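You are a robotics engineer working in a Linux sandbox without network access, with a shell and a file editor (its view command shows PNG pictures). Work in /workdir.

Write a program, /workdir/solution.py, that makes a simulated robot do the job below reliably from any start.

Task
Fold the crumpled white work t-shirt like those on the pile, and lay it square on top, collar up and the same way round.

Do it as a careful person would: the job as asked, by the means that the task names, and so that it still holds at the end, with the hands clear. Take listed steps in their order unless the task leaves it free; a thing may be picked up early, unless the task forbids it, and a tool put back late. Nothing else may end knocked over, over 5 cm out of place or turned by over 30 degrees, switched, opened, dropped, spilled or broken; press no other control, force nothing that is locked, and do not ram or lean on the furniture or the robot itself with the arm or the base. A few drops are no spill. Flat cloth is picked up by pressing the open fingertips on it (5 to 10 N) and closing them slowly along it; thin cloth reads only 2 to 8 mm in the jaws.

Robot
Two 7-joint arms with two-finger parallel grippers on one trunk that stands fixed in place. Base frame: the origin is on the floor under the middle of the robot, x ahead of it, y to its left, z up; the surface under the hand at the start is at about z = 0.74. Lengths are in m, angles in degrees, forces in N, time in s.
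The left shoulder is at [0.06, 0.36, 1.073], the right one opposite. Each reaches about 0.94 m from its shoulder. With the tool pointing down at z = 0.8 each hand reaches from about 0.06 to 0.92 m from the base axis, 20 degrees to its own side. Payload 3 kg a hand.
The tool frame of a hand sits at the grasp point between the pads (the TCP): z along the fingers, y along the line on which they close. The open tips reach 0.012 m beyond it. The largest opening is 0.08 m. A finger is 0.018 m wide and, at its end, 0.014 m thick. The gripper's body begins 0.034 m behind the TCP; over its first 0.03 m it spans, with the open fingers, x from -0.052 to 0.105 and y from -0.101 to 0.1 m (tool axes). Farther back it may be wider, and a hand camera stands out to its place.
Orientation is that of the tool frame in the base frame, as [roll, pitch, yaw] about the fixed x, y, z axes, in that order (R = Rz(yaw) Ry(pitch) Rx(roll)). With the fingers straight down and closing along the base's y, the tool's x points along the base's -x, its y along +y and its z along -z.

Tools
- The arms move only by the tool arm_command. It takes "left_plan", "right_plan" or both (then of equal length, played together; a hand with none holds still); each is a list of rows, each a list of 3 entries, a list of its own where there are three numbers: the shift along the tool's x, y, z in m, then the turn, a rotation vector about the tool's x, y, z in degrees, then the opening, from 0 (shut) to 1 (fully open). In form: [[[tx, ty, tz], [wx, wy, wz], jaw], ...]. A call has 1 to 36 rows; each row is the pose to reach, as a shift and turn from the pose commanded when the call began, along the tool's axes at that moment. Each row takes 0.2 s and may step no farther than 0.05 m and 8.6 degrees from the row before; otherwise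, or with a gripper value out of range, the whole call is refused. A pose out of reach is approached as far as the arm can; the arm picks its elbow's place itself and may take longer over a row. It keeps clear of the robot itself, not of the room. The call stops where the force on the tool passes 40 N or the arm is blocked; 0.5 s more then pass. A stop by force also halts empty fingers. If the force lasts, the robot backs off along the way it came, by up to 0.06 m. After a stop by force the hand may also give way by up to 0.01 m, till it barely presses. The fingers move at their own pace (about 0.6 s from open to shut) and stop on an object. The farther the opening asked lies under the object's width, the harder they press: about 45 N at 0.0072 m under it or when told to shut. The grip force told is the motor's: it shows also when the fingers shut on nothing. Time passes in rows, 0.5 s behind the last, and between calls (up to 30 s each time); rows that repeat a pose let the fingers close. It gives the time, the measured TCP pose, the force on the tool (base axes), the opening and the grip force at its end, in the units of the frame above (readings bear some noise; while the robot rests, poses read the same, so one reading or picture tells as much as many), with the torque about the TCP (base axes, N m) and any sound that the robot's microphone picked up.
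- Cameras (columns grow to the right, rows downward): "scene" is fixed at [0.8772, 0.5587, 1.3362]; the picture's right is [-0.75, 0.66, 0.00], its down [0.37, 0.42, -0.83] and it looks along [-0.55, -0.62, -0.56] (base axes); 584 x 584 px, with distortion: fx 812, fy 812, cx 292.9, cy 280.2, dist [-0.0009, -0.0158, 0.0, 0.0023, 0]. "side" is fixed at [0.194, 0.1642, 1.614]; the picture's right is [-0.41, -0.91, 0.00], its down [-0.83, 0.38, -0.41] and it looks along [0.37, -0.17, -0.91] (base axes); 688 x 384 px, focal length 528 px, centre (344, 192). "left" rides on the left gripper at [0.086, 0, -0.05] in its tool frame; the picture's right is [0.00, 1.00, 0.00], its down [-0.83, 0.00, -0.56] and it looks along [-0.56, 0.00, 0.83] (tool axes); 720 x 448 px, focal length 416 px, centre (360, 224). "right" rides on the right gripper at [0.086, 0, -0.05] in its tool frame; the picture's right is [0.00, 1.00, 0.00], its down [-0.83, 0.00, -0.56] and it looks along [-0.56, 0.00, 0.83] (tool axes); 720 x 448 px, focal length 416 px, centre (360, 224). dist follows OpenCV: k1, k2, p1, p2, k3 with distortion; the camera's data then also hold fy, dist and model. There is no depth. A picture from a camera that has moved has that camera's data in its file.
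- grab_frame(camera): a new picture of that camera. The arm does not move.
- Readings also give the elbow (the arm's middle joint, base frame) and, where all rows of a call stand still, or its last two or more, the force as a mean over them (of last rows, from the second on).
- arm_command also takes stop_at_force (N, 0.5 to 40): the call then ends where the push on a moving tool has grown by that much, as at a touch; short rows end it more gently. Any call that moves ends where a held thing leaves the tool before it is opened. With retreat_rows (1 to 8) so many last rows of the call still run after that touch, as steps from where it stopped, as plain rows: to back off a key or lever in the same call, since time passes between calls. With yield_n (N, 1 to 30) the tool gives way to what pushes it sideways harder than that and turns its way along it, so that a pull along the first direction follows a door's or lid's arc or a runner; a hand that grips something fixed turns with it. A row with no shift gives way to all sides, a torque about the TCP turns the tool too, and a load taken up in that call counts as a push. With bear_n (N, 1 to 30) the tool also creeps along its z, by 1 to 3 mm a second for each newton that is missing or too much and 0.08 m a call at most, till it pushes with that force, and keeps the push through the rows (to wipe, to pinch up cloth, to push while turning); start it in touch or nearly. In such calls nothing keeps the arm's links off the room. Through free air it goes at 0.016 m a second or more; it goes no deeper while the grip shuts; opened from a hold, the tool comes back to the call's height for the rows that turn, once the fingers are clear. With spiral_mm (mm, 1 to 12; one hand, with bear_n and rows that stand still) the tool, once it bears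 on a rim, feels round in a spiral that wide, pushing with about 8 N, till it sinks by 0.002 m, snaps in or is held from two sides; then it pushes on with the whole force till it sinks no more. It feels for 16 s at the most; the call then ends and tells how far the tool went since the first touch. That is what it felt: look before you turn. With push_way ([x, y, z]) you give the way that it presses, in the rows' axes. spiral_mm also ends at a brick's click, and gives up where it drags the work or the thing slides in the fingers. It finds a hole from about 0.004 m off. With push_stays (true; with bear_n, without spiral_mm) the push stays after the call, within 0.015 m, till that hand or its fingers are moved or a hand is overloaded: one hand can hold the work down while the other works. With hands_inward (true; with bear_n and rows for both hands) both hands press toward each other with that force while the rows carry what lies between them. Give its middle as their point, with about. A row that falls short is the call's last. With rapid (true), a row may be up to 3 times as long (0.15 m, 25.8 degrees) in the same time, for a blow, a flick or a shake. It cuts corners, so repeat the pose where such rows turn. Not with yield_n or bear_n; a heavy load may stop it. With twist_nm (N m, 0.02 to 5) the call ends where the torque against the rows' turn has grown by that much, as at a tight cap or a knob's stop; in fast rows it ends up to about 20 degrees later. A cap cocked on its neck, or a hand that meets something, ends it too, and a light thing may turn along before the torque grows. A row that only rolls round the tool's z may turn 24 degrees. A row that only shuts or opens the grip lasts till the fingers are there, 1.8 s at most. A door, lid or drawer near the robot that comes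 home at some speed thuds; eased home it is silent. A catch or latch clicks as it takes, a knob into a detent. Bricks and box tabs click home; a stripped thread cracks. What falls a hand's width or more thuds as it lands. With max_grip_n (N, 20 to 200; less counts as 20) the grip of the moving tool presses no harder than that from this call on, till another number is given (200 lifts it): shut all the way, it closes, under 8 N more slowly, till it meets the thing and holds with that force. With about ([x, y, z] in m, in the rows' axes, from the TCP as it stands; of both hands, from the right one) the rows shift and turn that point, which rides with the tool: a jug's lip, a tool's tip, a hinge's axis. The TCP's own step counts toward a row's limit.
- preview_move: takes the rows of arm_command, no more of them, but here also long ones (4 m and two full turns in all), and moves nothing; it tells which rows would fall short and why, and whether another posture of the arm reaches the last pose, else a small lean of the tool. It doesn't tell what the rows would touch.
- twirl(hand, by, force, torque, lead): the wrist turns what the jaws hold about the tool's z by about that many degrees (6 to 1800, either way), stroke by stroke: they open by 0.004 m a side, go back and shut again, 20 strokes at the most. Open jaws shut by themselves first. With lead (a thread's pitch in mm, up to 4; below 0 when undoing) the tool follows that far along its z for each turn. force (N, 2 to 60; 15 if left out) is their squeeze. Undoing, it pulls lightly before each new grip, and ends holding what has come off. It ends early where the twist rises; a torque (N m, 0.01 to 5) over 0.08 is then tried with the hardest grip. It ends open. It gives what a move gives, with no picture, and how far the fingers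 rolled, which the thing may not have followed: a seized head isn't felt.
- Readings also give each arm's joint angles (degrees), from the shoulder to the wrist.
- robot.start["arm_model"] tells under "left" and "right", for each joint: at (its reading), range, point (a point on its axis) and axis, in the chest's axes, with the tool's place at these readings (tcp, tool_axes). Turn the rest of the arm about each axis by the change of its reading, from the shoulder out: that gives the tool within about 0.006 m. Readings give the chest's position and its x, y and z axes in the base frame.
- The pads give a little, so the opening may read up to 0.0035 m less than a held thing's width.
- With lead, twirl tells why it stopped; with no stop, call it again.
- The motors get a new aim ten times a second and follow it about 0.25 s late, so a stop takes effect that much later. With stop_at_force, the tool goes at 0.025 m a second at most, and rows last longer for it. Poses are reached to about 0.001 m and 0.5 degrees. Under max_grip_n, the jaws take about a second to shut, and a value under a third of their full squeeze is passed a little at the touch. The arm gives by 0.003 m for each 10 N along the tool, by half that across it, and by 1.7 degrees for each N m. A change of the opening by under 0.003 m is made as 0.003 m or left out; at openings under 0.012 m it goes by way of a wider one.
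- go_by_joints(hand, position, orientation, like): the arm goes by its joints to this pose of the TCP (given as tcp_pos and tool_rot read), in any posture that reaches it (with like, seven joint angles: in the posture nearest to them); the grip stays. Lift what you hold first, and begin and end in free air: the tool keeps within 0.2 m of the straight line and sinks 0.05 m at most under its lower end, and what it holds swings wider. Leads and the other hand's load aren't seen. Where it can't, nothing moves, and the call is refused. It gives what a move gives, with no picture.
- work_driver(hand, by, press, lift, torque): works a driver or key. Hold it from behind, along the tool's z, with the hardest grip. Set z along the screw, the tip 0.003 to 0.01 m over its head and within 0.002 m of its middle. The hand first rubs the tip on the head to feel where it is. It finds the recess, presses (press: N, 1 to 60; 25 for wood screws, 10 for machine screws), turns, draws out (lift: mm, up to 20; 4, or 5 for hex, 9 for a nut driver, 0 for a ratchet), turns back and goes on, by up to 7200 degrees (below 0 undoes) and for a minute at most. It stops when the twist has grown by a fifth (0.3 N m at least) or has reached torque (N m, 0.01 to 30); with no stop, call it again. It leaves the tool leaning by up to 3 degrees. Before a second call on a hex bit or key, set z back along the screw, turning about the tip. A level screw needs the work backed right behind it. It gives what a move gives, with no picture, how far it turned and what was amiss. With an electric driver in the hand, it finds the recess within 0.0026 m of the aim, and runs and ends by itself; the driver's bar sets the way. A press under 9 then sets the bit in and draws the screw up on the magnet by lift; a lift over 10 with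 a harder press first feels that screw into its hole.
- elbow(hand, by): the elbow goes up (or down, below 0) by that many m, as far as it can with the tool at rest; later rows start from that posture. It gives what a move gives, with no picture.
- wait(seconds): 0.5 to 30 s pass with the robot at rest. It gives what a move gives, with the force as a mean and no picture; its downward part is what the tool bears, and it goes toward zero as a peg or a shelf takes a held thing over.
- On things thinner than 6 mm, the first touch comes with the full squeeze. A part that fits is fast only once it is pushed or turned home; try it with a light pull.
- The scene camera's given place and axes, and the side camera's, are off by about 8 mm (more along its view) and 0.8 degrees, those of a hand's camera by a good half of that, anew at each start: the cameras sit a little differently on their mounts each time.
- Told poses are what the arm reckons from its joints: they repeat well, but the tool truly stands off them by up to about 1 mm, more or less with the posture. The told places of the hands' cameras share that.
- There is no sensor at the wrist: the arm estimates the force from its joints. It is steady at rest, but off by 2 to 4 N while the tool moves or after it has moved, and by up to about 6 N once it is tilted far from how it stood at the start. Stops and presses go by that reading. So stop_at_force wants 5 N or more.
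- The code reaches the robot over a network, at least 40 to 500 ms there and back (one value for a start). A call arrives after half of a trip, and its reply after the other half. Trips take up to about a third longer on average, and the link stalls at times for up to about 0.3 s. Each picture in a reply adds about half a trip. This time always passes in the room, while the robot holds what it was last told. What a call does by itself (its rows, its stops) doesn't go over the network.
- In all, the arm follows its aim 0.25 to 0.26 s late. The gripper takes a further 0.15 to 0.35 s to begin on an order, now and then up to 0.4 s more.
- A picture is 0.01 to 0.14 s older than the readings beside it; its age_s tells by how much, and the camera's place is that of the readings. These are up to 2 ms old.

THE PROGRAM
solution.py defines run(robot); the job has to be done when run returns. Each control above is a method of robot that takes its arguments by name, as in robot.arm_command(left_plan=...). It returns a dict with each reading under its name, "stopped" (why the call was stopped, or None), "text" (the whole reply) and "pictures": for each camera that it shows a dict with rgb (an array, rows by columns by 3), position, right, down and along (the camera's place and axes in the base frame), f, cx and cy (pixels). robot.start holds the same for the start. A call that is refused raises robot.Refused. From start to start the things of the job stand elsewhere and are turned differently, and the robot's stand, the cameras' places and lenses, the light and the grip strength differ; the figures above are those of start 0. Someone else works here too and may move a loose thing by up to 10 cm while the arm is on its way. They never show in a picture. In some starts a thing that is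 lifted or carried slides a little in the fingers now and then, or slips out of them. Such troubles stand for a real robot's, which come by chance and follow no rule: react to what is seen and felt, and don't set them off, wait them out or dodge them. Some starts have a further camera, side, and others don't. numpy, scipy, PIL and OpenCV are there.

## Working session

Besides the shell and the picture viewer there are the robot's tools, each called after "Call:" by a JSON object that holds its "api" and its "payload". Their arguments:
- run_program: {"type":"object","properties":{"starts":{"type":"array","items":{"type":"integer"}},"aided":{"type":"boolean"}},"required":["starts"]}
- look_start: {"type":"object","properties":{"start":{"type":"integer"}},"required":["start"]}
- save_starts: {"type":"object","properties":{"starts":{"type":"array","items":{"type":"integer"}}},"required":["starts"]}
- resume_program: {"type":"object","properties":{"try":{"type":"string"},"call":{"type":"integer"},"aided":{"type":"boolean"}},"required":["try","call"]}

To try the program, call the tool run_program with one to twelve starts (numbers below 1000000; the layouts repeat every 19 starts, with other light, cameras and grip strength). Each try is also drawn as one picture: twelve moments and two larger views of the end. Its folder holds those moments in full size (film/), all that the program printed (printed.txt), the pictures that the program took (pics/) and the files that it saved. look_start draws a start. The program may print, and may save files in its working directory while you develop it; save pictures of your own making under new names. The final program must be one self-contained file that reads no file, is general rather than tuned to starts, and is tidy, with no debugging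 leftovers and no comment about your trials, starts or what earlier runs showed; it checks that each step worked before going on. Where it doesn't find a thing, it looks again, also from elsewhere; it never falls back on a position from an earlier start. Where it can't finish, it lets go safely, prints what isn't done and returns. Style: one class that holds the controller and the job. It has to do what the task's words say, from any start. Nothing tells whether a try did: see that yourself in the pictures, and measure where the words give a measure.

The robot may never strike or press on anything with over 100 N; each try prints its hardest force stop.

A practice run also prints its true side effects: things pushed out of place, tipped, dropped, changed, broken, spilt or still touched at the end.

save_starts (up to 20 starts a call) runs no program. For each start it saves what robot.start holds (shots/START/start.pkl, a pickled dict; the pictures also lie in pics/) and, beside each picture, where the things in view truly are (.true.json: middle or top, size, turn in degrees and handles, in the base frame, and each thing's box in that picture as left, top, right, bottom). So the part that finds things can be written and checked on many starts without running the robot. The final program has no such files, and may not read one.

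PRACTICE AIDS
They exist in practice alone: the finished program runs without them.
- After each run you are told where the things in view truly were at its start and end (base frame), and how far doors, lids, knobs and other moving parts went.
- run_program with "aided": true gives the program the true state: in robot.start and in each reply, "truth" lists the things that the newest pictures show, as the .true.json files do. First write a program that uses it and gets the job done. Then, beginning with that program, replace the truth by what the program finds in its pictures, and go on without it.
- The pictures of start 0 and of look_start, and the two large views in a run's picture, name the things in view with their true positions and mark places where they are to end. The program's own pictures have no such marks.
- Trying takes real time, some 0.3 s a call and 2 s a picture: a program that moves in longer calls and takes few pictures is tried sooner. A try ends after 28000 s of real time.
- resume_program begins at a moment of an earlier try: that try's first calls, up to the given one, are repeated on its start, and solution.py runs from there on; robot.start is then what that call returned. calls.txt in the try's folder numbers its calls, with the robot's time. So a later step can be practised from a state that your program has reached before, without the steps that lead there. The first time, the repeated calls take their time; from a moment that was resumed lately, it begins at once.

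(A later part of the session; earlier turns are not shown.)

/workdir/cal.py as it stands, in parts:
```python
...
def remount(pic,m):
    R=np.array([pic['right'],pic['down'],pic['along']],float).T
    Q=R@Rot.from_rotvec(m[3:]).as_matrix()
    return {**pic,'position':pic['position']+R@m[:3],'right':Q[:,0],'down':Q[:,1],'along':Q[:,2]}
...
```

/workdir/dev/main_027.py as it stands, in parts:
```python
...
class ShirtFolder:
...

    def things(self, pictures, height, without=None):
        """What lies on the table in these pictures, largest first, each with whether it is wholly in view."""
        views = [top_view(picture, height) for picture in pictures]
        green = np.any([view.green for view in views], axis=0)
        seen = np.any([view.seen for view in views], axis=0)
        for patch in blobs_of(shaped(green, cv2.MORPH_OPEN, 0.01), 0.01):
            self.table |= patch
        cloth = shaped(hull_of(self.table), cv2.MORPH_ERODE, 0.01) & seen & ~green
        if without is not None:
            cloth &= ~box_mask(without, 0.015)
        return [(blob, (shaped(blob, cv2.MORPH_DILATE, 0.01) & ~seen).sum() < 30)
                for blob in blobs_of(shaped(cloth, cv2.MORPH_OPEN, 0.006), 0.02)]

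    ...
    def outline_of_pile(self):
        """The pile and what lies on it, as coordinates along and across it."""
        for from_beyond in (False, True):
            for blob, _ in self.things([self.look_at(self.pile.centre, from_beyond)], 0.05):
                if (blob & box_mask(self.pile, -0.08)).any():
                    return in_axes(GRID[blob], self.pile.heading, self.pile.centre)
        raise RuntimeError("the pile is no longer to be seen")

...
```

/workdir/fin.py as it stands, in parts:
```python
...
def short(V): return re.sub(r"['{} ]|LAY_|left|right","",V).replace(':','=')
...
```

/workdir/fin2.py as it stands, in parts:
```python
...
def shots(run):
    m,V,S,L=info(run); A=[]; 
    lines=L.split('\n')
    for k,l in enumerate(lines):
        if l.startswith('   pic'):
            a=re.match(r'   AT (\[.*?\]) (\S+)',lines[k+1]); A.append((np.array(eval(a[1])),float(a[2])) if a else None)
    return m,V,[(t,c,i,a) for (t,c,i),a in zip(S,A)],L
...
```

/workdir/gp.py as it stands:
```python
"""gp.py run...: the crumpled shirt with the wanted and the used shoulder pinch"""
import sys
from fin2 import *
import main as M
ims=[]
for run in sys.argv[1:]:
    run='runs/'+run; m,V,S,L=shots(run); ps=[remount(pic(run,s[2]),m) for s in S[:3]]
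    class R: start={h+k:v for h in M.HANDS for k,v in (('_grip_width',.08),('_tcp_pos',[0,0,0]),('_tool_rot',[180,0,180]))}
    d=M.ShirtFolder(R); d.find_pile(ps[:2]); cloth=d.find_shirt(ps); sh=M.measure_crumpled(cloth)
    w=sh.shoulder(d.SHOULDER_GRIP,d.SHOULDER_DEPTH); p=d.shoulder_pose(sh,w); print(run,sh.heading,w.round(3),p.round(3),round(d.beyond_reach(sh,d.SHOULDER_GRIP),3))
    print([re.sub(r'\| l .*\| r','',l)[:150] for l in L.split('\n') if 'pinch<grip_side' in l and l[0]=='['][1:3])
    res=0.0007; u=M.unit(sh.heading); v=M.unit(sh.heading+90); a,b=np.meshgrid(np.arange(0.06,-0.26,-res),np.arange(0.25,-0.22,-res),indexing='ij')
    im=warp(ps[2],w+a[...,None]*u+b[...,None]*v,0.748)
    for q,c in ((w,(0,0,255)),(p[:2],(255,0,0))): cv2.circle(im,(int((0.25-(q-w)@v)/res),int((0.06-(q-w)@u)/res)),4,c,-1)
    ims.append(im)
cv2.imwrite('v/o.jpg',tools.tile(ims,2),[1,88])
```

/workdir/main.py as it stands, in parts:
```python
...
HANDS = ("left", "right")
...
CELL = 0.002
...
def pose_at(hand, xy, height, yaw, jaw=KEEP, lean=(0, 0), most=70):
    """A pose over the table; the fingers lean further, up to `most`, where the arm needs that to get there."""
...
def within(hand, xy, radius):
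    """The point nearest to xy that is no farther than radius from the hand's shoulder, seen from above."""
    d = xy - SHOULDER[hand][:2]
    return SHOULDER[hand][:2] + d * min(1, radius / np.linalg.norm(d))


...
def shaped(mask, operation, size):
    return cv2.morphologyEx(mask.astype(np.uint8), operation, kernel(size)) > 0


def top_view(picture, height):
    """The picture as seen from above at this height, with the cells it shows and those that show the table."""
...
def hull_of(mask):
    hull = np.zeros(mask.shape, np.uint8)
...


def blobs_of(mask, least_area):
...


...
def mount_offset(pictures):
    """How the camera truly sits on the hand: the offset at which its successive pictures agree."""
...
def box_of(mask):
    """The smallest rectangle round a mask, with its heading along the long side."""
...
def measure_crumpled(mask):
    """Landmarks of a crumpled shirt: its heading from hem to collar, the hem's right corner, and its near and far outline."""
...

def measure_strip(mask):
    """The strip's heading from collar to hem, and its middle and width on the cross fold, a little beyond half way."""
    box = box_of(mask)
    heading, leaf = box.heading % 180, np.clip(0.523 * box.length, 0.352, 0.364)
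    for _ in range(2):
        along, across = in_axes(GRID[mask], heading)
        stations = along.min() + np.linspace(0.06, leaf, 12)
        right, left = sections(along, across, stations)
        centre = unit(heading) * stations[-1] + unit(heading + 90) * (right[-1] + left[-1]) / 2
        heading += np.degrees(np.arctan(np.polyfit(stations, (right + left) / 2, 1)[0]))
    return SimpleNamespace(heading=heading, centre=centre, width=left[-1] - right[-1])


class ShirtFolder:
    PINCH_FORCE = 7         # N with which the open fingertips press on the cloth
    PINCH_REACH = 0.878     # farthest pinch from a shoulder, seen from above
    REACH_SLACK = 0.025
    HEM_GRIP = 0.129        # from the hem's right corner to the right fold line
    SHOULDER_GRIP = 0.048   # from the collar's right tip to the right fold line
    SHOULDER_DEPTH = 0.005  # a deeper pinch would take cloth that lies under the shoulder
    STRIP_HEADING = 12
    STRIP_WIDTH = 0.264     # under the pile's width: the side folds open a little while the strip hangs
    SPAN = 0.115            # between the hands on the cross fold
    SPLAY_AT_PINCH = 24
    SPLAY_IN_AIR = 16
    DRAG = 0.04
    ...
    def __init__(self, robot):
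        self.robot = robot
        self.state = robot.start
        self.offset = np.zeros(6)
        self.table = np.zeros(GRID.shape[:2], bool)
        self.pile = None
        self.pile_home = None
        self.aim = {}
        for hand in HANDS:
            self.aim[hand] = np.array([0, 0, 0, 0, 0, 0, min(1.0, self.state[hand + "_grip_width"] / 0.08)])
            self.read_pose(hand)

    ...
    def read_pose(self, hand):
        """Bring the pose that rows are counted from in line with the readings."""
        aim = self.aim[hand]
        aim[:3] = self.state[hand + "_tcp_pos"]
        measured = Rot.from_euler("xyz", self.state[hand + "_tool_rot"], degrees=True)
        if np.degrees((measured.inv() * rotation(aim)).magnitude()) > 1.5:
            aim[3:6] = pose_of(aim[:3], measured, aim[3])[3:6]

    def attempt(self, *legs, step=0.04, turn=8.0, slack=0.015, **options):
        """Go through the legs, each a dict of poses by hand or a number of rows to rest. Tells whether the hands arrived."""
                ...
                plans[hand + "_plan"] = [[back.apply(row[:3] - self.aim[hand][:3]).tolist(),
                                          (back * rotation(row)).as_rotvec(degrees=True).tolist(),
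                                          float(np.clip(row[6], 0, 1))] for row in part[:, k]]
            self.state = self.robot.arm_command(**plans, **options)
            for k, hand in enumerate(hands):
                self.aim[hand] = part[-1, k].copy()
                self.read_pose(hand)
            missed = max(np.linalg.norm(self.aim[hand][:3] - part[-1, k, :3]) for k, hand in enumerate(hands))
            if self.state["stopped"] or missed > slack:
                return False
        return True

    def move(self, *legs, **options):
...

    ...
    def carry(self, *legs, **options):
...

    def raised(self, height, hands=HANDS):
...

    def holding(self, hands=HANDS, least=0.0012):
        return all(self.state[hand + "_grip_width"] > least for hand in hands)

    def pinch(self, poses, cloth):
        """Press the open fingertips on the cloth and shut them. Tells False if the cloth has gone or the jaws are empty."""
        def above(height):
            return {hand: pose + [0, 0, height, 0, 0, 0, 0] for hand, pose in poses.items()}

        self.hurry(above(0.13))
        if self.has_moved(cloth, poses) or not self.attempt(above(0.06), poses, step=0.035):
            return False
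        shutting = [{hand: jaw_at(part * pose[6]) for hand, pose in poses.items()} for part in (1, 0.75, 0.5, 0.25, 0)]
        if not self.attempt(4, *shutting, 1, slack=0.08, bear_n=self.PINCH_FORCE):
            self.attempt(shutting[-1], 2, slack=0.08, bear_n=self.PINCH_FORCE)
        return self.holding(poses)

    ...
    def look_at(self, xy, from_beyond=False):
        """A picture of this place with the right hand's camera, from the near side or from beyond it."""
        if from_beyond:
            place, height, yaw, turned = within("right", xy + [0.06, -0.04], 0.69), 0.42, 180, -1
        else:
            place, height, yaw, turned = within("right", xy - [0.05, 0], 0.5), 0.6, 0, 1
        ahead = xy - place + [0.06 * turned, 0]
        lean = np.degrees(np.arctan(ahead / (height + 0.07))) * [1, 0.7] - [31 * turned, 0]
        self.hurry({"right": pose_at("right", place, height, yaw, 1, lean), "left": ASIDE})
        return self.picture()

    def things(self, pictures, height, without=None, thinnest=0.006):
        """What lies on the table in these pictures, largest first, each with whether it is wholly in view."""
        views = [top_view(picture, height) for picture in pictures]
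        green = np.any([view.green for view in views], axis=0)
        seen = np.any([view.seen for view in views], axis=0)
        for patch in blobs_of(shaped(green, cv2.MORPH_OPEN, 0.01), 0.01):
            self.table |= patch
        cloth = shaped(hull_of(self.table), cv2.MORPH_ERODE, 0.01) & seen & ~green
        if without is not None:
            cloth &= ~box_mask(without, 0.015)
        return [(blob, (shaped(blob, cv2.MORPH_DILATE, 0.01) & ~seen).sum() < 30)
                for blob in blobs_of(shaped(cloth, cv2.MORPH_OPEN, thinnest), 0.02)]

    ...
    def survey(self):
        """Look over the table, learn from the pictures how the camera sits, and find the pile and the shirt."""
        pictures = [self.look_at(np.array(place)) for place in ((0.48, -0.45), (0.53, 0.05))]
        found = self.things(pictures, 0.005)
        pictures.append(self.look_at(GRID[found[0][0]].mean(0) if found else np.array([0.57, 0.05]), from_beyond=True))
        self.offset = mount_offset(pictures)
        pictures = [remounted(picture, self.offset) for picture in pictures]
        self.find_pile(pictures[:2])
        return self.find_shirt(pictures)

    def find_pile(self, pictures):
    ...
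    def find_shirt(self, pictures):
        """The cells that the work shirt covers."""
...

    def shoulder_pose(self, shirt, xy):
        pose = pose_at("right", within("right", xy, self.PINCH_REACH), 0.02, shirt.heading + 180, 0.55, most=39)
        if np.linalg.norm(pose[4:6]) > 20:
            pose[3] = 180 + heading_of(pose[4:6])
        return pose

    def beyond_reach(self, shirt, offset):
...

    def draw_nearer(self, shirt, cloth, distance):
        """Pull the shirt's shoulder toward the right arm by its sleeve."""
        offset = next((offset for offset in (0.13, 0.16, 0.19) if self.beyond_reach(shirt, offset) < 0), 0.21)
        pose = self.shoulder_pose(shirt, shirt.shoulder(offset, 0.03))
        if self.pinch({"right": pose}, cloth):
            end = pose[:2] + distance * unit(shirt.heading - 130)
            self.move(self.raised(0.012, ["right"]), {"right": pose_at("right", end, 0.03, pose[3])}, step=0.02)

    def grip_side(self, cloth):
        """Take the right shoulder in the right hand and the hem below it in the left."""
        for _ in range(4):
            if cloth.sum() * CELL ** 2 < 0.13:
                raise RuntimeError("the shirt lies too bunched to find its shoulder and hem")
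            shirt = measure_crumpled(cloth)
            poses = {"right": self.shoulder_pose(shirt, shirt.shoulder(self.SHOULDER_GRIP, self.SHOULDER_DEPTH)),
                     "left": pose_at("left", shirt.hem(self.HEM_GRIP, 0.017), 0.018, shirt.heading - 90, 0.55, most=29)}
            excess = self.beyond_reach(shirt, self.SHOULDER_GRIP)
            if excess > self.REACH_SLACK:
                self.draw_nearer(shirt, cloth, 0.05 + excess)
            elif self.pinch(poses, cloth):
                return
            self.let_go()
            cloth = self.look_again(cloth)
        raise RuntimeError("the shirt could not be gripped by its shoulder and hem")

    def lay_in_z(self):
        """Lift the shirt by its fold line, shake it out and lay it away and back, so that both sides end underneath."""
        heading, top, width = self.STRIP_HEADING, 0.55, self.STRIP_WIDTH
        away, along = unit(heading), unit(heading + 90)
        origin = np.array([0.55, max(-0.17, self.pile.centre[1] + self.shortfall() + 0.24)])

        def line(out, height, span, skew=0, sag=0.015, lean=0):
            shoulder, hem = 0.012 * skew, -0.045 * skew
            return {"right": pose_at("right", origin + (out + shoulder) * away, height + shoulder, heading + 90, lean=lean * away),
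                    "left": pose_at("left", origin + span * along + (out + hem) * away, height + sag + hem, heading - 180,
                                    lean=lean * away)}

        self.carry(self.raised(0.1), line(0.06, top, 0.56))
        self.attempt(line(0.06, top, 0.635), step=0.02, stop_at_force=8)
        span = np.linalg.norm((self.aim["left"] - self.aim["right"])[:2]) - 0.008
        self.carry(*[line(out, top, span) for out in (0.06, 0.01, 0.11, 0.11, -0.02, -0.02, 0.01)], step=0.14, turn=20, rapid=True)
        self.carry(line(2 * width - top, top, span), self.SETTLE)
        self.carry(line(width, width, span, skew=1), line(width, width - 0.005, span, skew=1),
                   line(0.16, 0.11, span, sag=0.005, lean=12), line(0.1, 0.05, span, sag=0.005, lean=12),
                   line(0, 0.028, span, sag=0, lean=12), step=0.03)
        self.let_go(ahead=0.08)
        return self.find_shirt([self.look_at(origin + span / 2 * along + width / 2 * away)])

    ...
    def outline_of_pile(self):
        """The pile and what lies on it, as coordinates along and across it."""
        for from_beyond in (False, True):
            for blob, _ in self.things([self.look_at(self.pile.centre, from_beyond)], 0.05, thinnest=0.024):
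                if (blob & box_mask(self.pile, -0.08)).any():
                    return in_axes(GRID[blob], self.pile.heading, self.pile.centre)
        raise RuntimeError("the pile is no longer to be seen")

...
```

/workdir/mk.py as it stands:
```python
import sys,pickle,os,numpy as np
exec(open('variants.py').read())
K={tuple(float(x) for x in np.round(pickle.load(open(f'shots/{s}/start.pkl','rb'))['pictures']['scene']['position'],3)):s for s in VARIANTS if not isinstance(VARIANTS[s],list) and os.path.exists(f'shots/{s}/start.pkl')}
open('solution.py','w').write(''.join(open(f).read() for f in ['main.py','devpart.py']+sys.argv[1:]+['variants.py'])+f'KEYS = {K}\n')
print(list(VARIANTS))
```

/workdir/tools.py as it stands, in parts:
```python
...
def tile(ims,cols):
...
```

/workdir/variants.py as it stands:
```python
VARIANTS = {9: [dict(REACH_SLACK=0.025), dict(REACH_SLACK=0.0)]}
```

View /workdir/v/a.jpg

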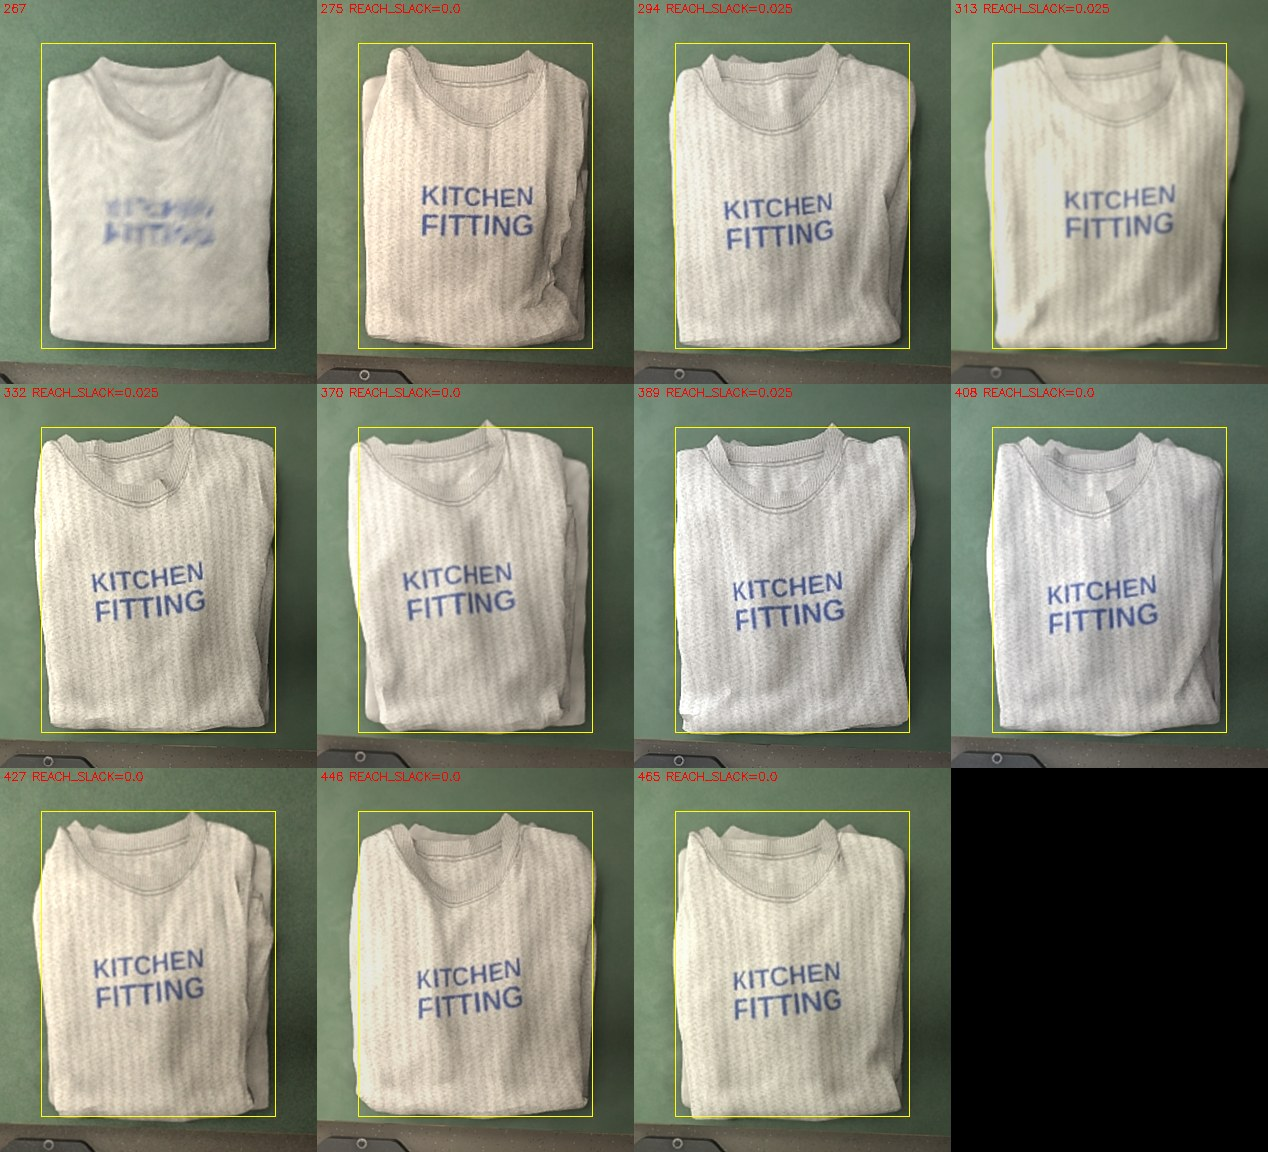

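View /workdir/v/o.jpg

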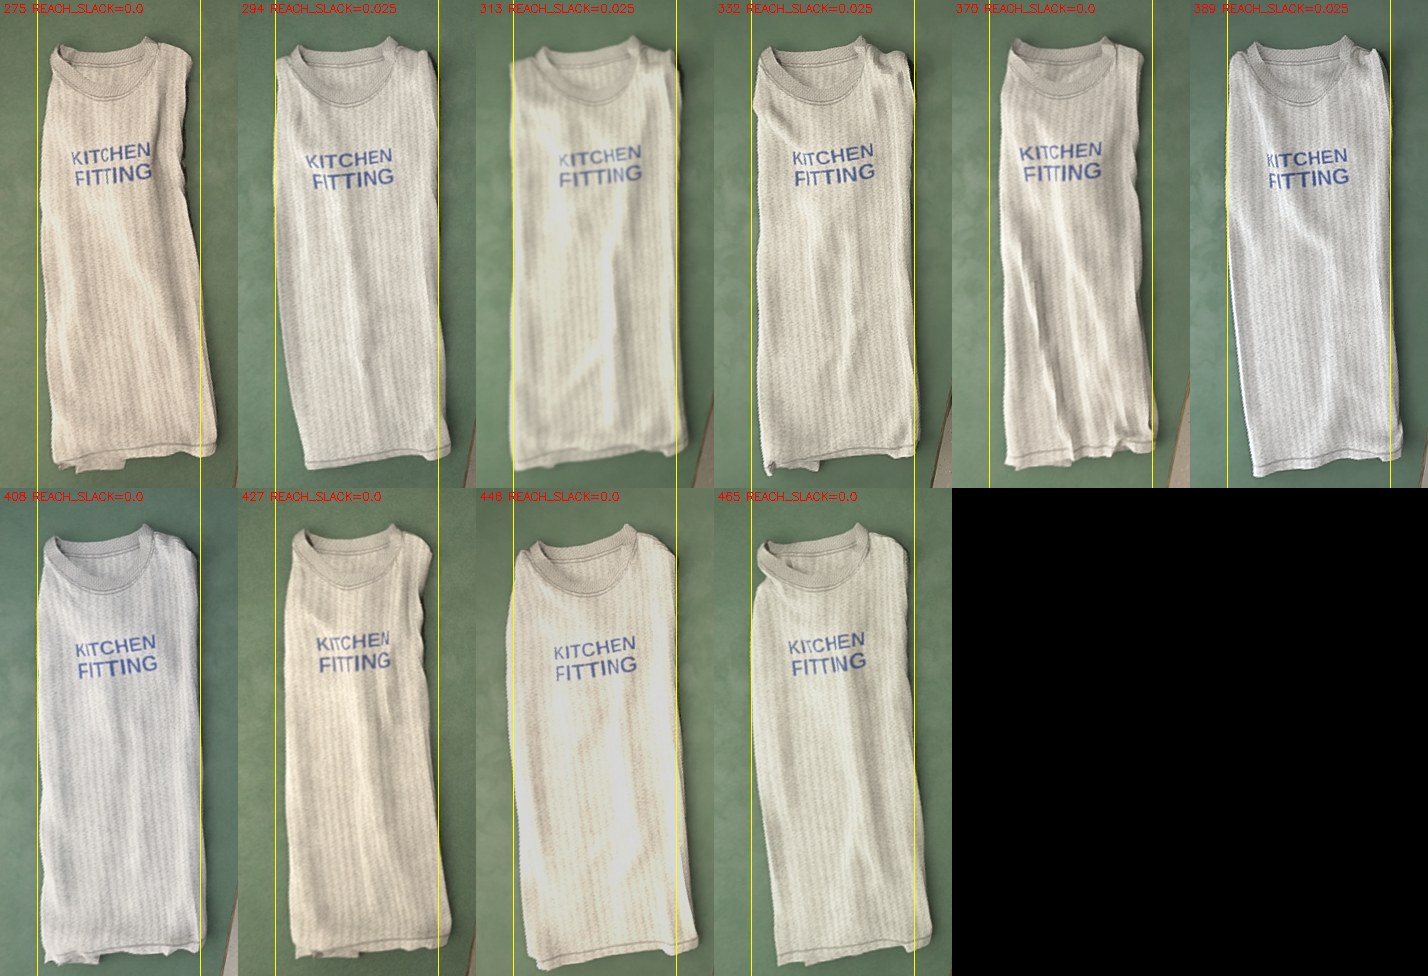

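```bash
cd /workdir && python gp.py 036_start351 036_start332 036_start294 036_start389 | grep runs; cp v/o.jpg v/a.jpg; python - <<'E'
from fin2 import *
run='runs/036_start267'; m,V,S,L=shots(run); print([(s[0],s[2]) for s in S])
ims=[pic(run,s[2])['rgb'][...,::-1] for s in S if 'lay_in_z' in s[0]][:1]
F=sorted(glob.glob(run+'/film/*')); print(F)
ims=[cv2.resize(cv2.imread(f),(448,448)) for f in F[3:5]]+ims
cv2.imwrite('v/o.jpg',np.hstack(ims),[1,85])
E
grep -n "44.0\|43\.\|40\.7" runs/036_start351/calls.txt
```

```text
[('look_at<survey', 2), ('look_at<survey', 4), ('look_at<survey', 7), ('look_at<find_pile', 10), ('has_moved<pinch', 12), ('has_moved<pinch', 13), ('look_at<lay_in_z', 29), ('look_at<bring_pile_near', 31), ('look_at<bring_pile_near', 39), ('look_at<look_again', 46), ('look_at<look_again', 48), ('look_at<look_again', 56), ('look_at<look_again', 58), ('look_at<outline_of_pile', 71)]
['runs/036_start267/film/00_0s.png', 'runs/036_start267/film/01_13s.png', 'runs/036_start267/film/02_18s.png', 'runs/036_start267/film/03_34s.png', 'runs/036_start267/film/04_51s.png', 'runs/036_start267/film/05_58s.png', 'runs/036_start267/film/06_72s.png', 'runs/036_start267/film/07_78s.png', 'runs/036_start267/film/08_90s.png', 'runs/036_start267/film/09_103s.png', 'runs/036_start267/film/10_110s.png', 'runs/036_start267/film/11_123s.png']
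22:22 40.7 s arm_command
23:23 44.0 s arm_commandTraceback (most recent call last):
  File "/workdir/gp.py", line 9, in <module>
    d=M.ShirtFolder(R); d.find_pile(ps[:2]); cloth=d.find_shirt(ps); sh=M.measure_crumpled(cloth)
                                                   ~~~~~~~~~~~~^^^^
  File "/workdir/main.py", line 462, in find_shirt
    pictures = pictures + [self.look_at(GRID[found[0][0]].mean(0) if found else np.array(place))]
                           ~~~~~~~~~~~~^^^^^^^^^^^^^^^^^^^^^^^^^^^^^^^^^^^^^^^^^^^^^^^^^^^^^^^^^
  File "/workdir/main.py", line 402, in look_at
    self.hurry({"right": pose_at("right", place, height, yaw, 1, lean), "left": ASIDE})
    ~~~~~~~~~~^^^^^^^^^^^^^^^^^^^^^^^^^^^^^^^^^^^^^^^^^^^^^^^^^^^^^^^^^^^^^^^^^^^^^^^^^
  File "/workdir/main.py", line 341, in hurry
    self.move(*legs, step=0.12, turn=24, rapid=True)
    ~~~~~~~~~^^^^^^^^^^^^^^^^^^^^^^^^^^^^^^^^^^^^^^^
  File "/workdir/main.py", line 337, in move
    if not self.attempt(*legs, **options):
           ~~~~~~~~~~~~^^^^^^^^^^^^^^^^^^
  File "/workdir/main.py", line 327, in attempt
    self.state = self.robot.arm_command(**plans, **options)
                 ^^^^^^^^^^^^^^^^^^^^^^
AttributeError: type object 'R' has no attribute 'arm_command'
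```

View /workdir/v/o.jpg

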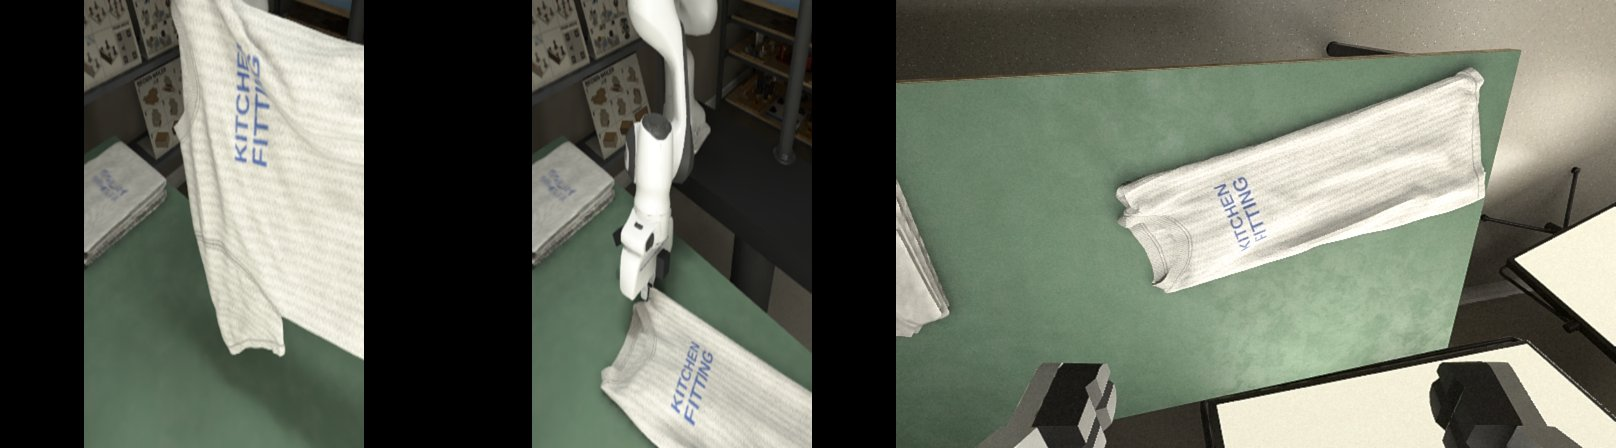

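View /workdir/v/a.jpg

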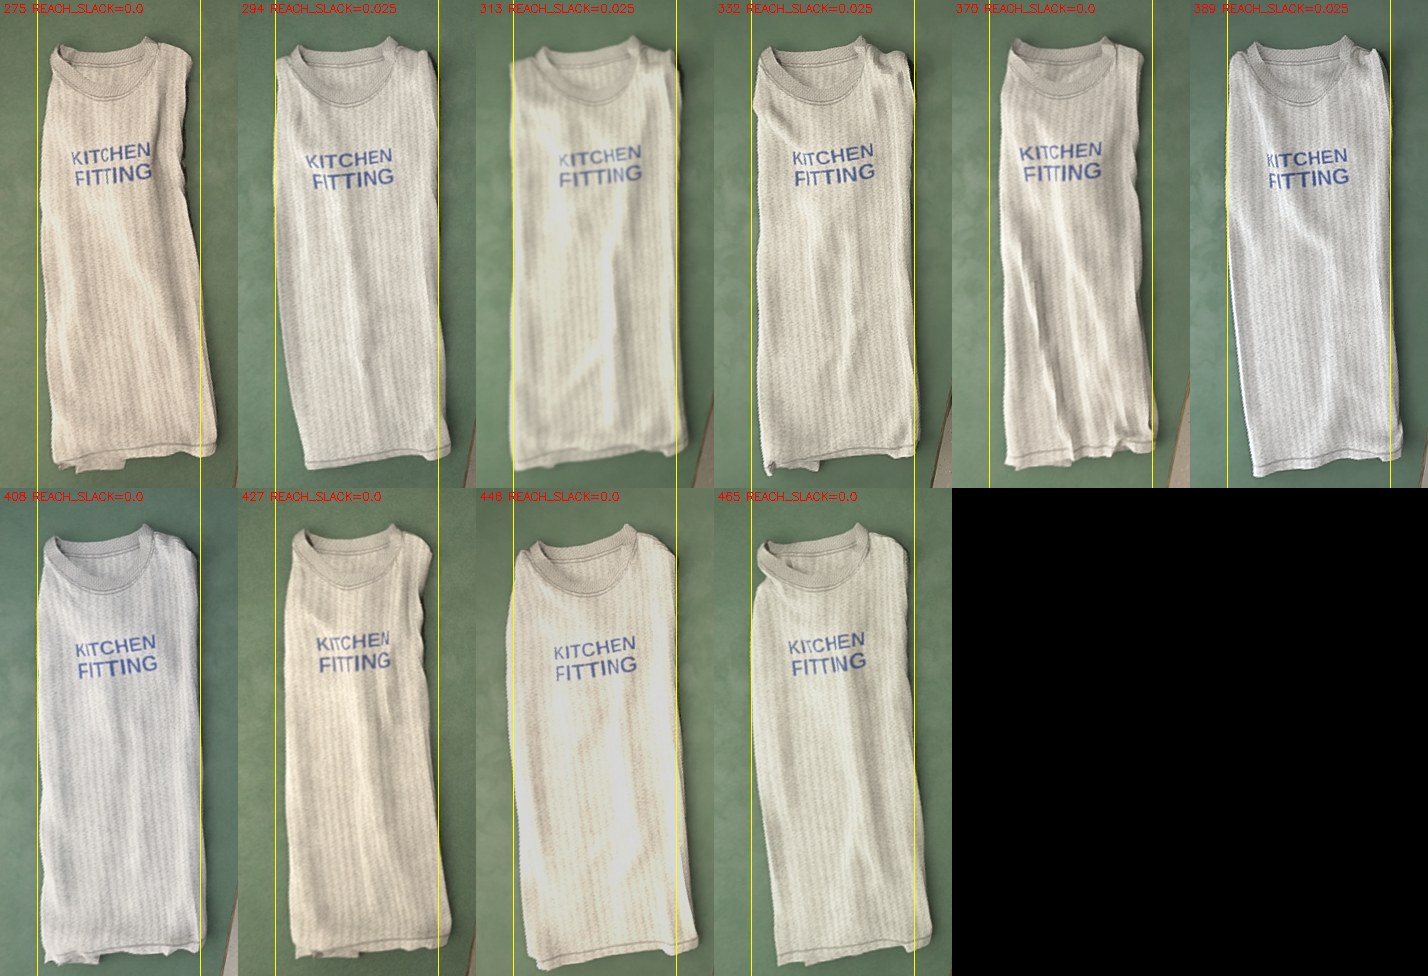

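```bash
cd /workdir && cat > rp.py <<'E'
"""offline replay of the perception of a run"""
from fin2 import *
import main as M
class R: start={h+k:v for h in M.HANDS for k,v in (('_grip_width',.08),('_tcp_pos',[0,0,0]),('_tool_rot',[180,0,180]))}
def replay(run):
    m,V,S,L=shots(run); d=M.ShirtFolder(R); raw=[pic(run,s[2]) for s in S if 'survey' in s[0]]
    d.things(raw[:2],0.005); ps=[remount(p,m) for p in raw]
    def look(tag):
        q=[remount(pic(run,s[2]),m) for s in S if tag in s[0]]; d.look_at=lambda *a,**k:q.pop(0)
    look('look_at<find_pile'); d.find_pile(ps[:2]); look('look_at<find_shirt'); cloth=d.find_shirt(ps)
    st=[remount(pic(run,s[2]),m) for s in S if 'lay_in_z' in s[0] or 'measure_strip' in s[0]][:1]
    return d,ps,cloth,st
def show(p,mask,d):
    v=M.top_view(p,0.005).rgb[...,::-1].clip(0,255).astype(np.uint8).copy()
    for mk,c in ((mask,(0,0,255)),(M.hull_of(d.table),(255,0,0))): cv2.drawContours(v,cv2.findContours(mk.astype(np.uint8),1,2)[0],-1,c,1)
    return v[500:60:-1,900:200:-1]
E
python - <<'E'
from rp import *
ims=[]
d,ps,cloth,st=replay('runs/036_start267'); b=d.things(st,0.005,without=d.pile)[0][0]; print(M.box_of(b)); ims.append(show(st[0],b,d))
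for r in ('351','332','294'):
    d,ps,cloth,st=replay('runs/036_start'+r); sh=M.measure_crumpled(cloth); print(r,sh.heading,sh.shoulder(.048,.005),d.beyond_reach(sh,.048),sh.hem(.129,.017)); ims.append(show(ps[1],cloth,d))
cv2.imwrite('v/o.jpg',tools.tile(ims,2),[1,88])
E
```

```text
namespace(centre=array([0.57318538, 0.31491551]), heading=82.59819030761719, length=0.7550691366195679, width=0.4368188679218292, fill=np.float64(0.5085674152986265))
351 5 [0.86482051 0.05583329] 0.0278992073050498 [0.46316166 0.06489448]
332 5 [0.85107145 0.04896507] 0.012531562207486413 [0.46097282 0.06705294]
294 6 [0.84918353 0.05599181] 0.014109761368347074 [0.46073231 0.06515691]
```

View /workdir/v/o.jpg

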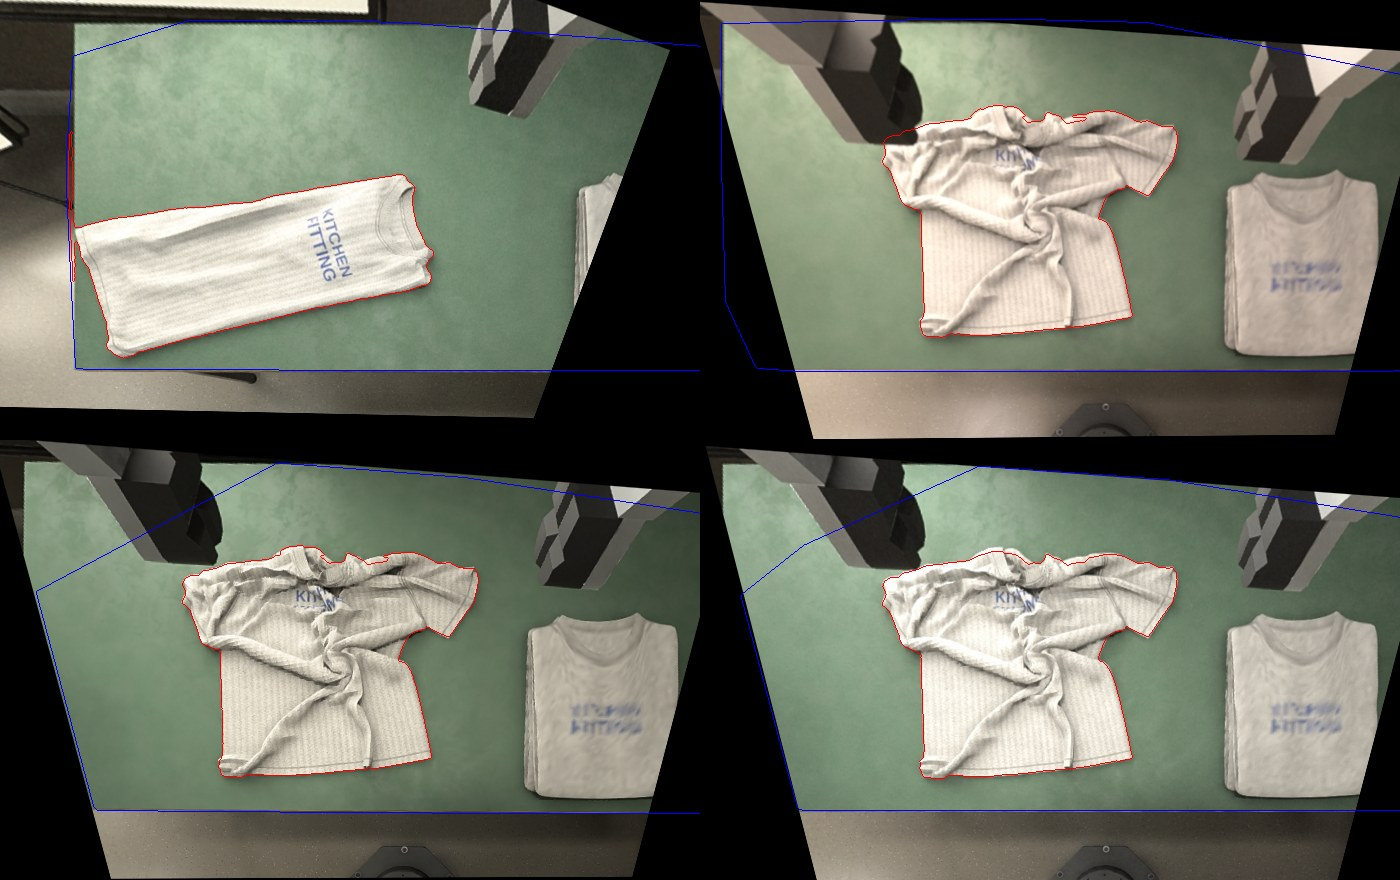

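```bash
cd /workdir && python - <<'E'
s=open('main.py').read()
def rep(a,b):
    global s
    assert s.count(a)==1,a
    s=s.replace(a,b)
rep("def things(self, pictures, height, without=None, thinnest=0.006):","def things(self, pictures, height, without=None):")
rep(", 0.05, thinnest=0.024):",", 0.05):")
rep('''        return [(blob, (shaped(blob, cv2.MORPH_DILATE, 0.01) & ~seen).sum() < 30)
                for blob in blobs_of(shaped(cloth, cv2.MORPH_OPEN, thinnest), 0.02)]''','''        bulk = shaped(shaped(cloth, cv2.MORPH_OPEN, 0.03), cv2.MORPH_DILATE, 0.036)
        return [(blob, (shaped(blob, cv2.MORPH_DILATE, 0.01) & ~seen).sum() < 30)
                for blob in blobs_of(shaped(cloth, cv2.MORPH_OPEN, 0.006) & bulk, 0.02)]''')
rep('''        self.offset = mount_offset(pictures)
''','''        self.offset = mount_offset(pictures)
        self.table[:] = False
''')
rep('''            place, height, yaw, turned = within("right", xy + [0.06, -0.04], 0.69), 0.42, 180, -1
''','''            place, height, yaw, turned = within("right", xy + [0.06, -0.04], 0.69), 0.42, 180, -1
            xy = xy + [0.05, 0]
''')
rep('''    def holding(self, hands=HANDS, least=0.0012):
        return all(self.state[hand + "_grip_width"] > least for hand in hands)''','''    def holding(self, hands=HANDS):
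        return all(0.0012 < self.state[hand + "_grip_width"] < 0.016 for hand in hands)''')
rep('''        """Press the open fingertips on the cloth and shut them. Tells False if the cloth has gone or the jaws are empty."""''','''        """Press the open fingertips on the cloth, shut them and lift a little. Tells whether they hold it."""''')
rep('''        if not self.attempt(4, *shutting, 1, slack=0.08, bear_n=self.PINCH_FORCE):
            self.attempt(shutting[-1], 2, slack=0.08, bear_n=self.PINCH_FORCE)
        return self.holding(poses)''','''        if not self.attempt(4, *shutting, 1, bear_n=self.PINCH_FORCE) or not self.holding(poses):
            self.attempt(shutting[-1], 2, bear_n=self.PINCH_FORCE)
        return self.holding(poses) and self.attempt(self.raised(0.04, poses)) and self.holding(poses)''')
rep('''            if self.state["stopped"] or missed > slack:''','''            if self.state["stopped"] or (missed > slack and "bear_n" not in options):''')
rep("self.carry(self.raised(0.1), line(0.06, top, 0.56))","self.carry(self.raised(0.06), line(0.06, top, 0.56))")
rep('''            self.move(self.raised(0.012, ["right"]), {"right": pose_at("right", end, 0.03, pose[3])}, step=0.02)''','''            self.move({"right": pose_at("right", end, 0.03, pose[3])}, step=0.02)''')
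rep('''    def shoulder_pose(self, shirt, xy):
        pose = pose_at("right", within("right", xy, self.PINCH_REACH), 0.02, shirt.heading + 180, 0.55, most=39)
''','''    def shoulder_pose(self, shirt, offset, depth):
        """The pinch on the shirt's far edge, this far to the right of the collar; deeper if the arm is too short."""
        xy = shirt.shoulder(offset, depth + 1.1 * max(0, self.beyond_reach(shirt, offset)))
        pose = pose_at("right", xy, 0.02, shirt.heading + 180, 0.55, most=39)
''')
rep("pose = self.shoulder_pose(shirt, shirt.shoulder(offset, 0.03))","pose = self.shoulder_pose(shirt, offset, 0.03)")
rep('''            if cloth.sum() * CELL ** 2 < 0.13:
                raise RuntimeError("the shirt lies too bunched to find its shoulder and hem")
            shirt = measure_crumpled(cloth)
            poses = {"right": self.shoulder_pose(shirt, shirt.shoulder(self.SHOULDER_GRIP, self.SHOULDER_DEPTH)),
                     "left": pose_at("left", shirt.hem(self.HEM_GRIP, 0.017), 0.018, shirt.heading - 90, 0.55, most=29)}
''','''            shirt = measure_crumpled(cloth)
            poses = {"right": self.shoulder_pose(shirt, self.SHOULDER_GRIP, self.SHOULDER_DEPTH),
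                     "left": pose_at("left", shirt.hem(self.HEM_GRIP, 0.017), 0.018, shirt.heading - 90, 0.55, most=29)}
            if cloth.sum() * CELL ** 2 < 0.13 or np.linalg.norm((poses["right"] - poses["left"])[:2]) < 0.32:
                raise RuntimeError("the shirt lies too bunched to find its shoulder and hem")
''')
rep("    REACH_SLACK = 0.025\n",""); rep("if excess > self.REACH_SLACK:","if excess > 0.035:")
open('main.py','w').write(s)
E
python - <<'E'
from rp import *
import importlib.util,time
sp=importlib.util.spec_from_file_location('old','dev/main_027.py'); O=importlib.util.module_from_spec(sp); sp.loader.exec_module(O)
import rp
for run in sorted(glob.glob('runs/03[56]*')):
    out=[]
    for mod in (O,M):
        rp.M=mod; t=time.time()
        d,ps,cloth,st=replay(run); sh=mod.measure_crumpled(cloth); r=[*d.pile.centre,d.pile.length,d.pile.width,*sh.shoulder(.048,.005),*sh.hem(.129,.017)]
        if st: b=d.things(st,0.005,without=d.pile)[0][0]; s=M.measure_strip(b); r+=[*s.centre,s.width,M.box_of(b).length]
        out.append(np.array(r))
    e=((out[1]-out[0])*1000).round().astype(int)
    if abs(e).max()>0: print(run[5:],e)
print('done',time.time()-t)
E
```

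```text
036_start267 [  0   0   0   0   0   0   0   0   0   1   1 -48]
done 0.710991382598877
```

```bash
cd /workdir && echo "VARIANTS = {}" > variants.py; python mk.py && python mock2.py 9 1 3 12 2>&1 | grep -v "PILE\|pushed\|VARI\|OUTL"
```

```text
[]
START 9
   SHIRT [0.663 0.152] 6 0.187
   STRIP [0.5881, 0.2836] 100.5 0.265 0.688 0.279 0.89
   release {'left': [0.418, -0.212], 'right': [0.419, -0.33]}
Done: laying the shirt neatly on the pile.
Done: leaving the pile in its place.
   time 82 pics 12 gap 0.406
START 1
   SHIRT [0.635 0.026] -2 0.187
   STRIP [0.5881, 0.3016] 100.5 0.265 0.688 0.279 0.89
   release {'left': [0.418, -0.212], 'right': [0.419, -0.33]}
Done: laying the shirt neatly on the pile.
Done: leaving the pile in its place.
   time 89 pics 13 gap 0.384
START 3
   SHIRT [ 0.536 -0.072] -3 0.186
   STRIP [0.5881, 0.2176] 100.5 0.265 0.688 0.279 0.89
   release {'left': [0.318, -0.302], 'right': [0.319, -0.42]}
Done: laying the shirt neatly on the pile.
Done: leaving the pile in its place.
   time 86 pics 12 gap 0.303
START 12
   SHIRT [ 0.483 -0.005] 9 0.186
   STRIP [0.588, 0.1861] 100.6 0.265 0.689 0.279 0.89
   release {'left': [0.268, -0.332], 'right': [0.269, -0.45]}
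Done: laying the shirt neatly on the pile.
Done: leaving the pile in its place.
   time 84 pics 12 gap 0.251
```

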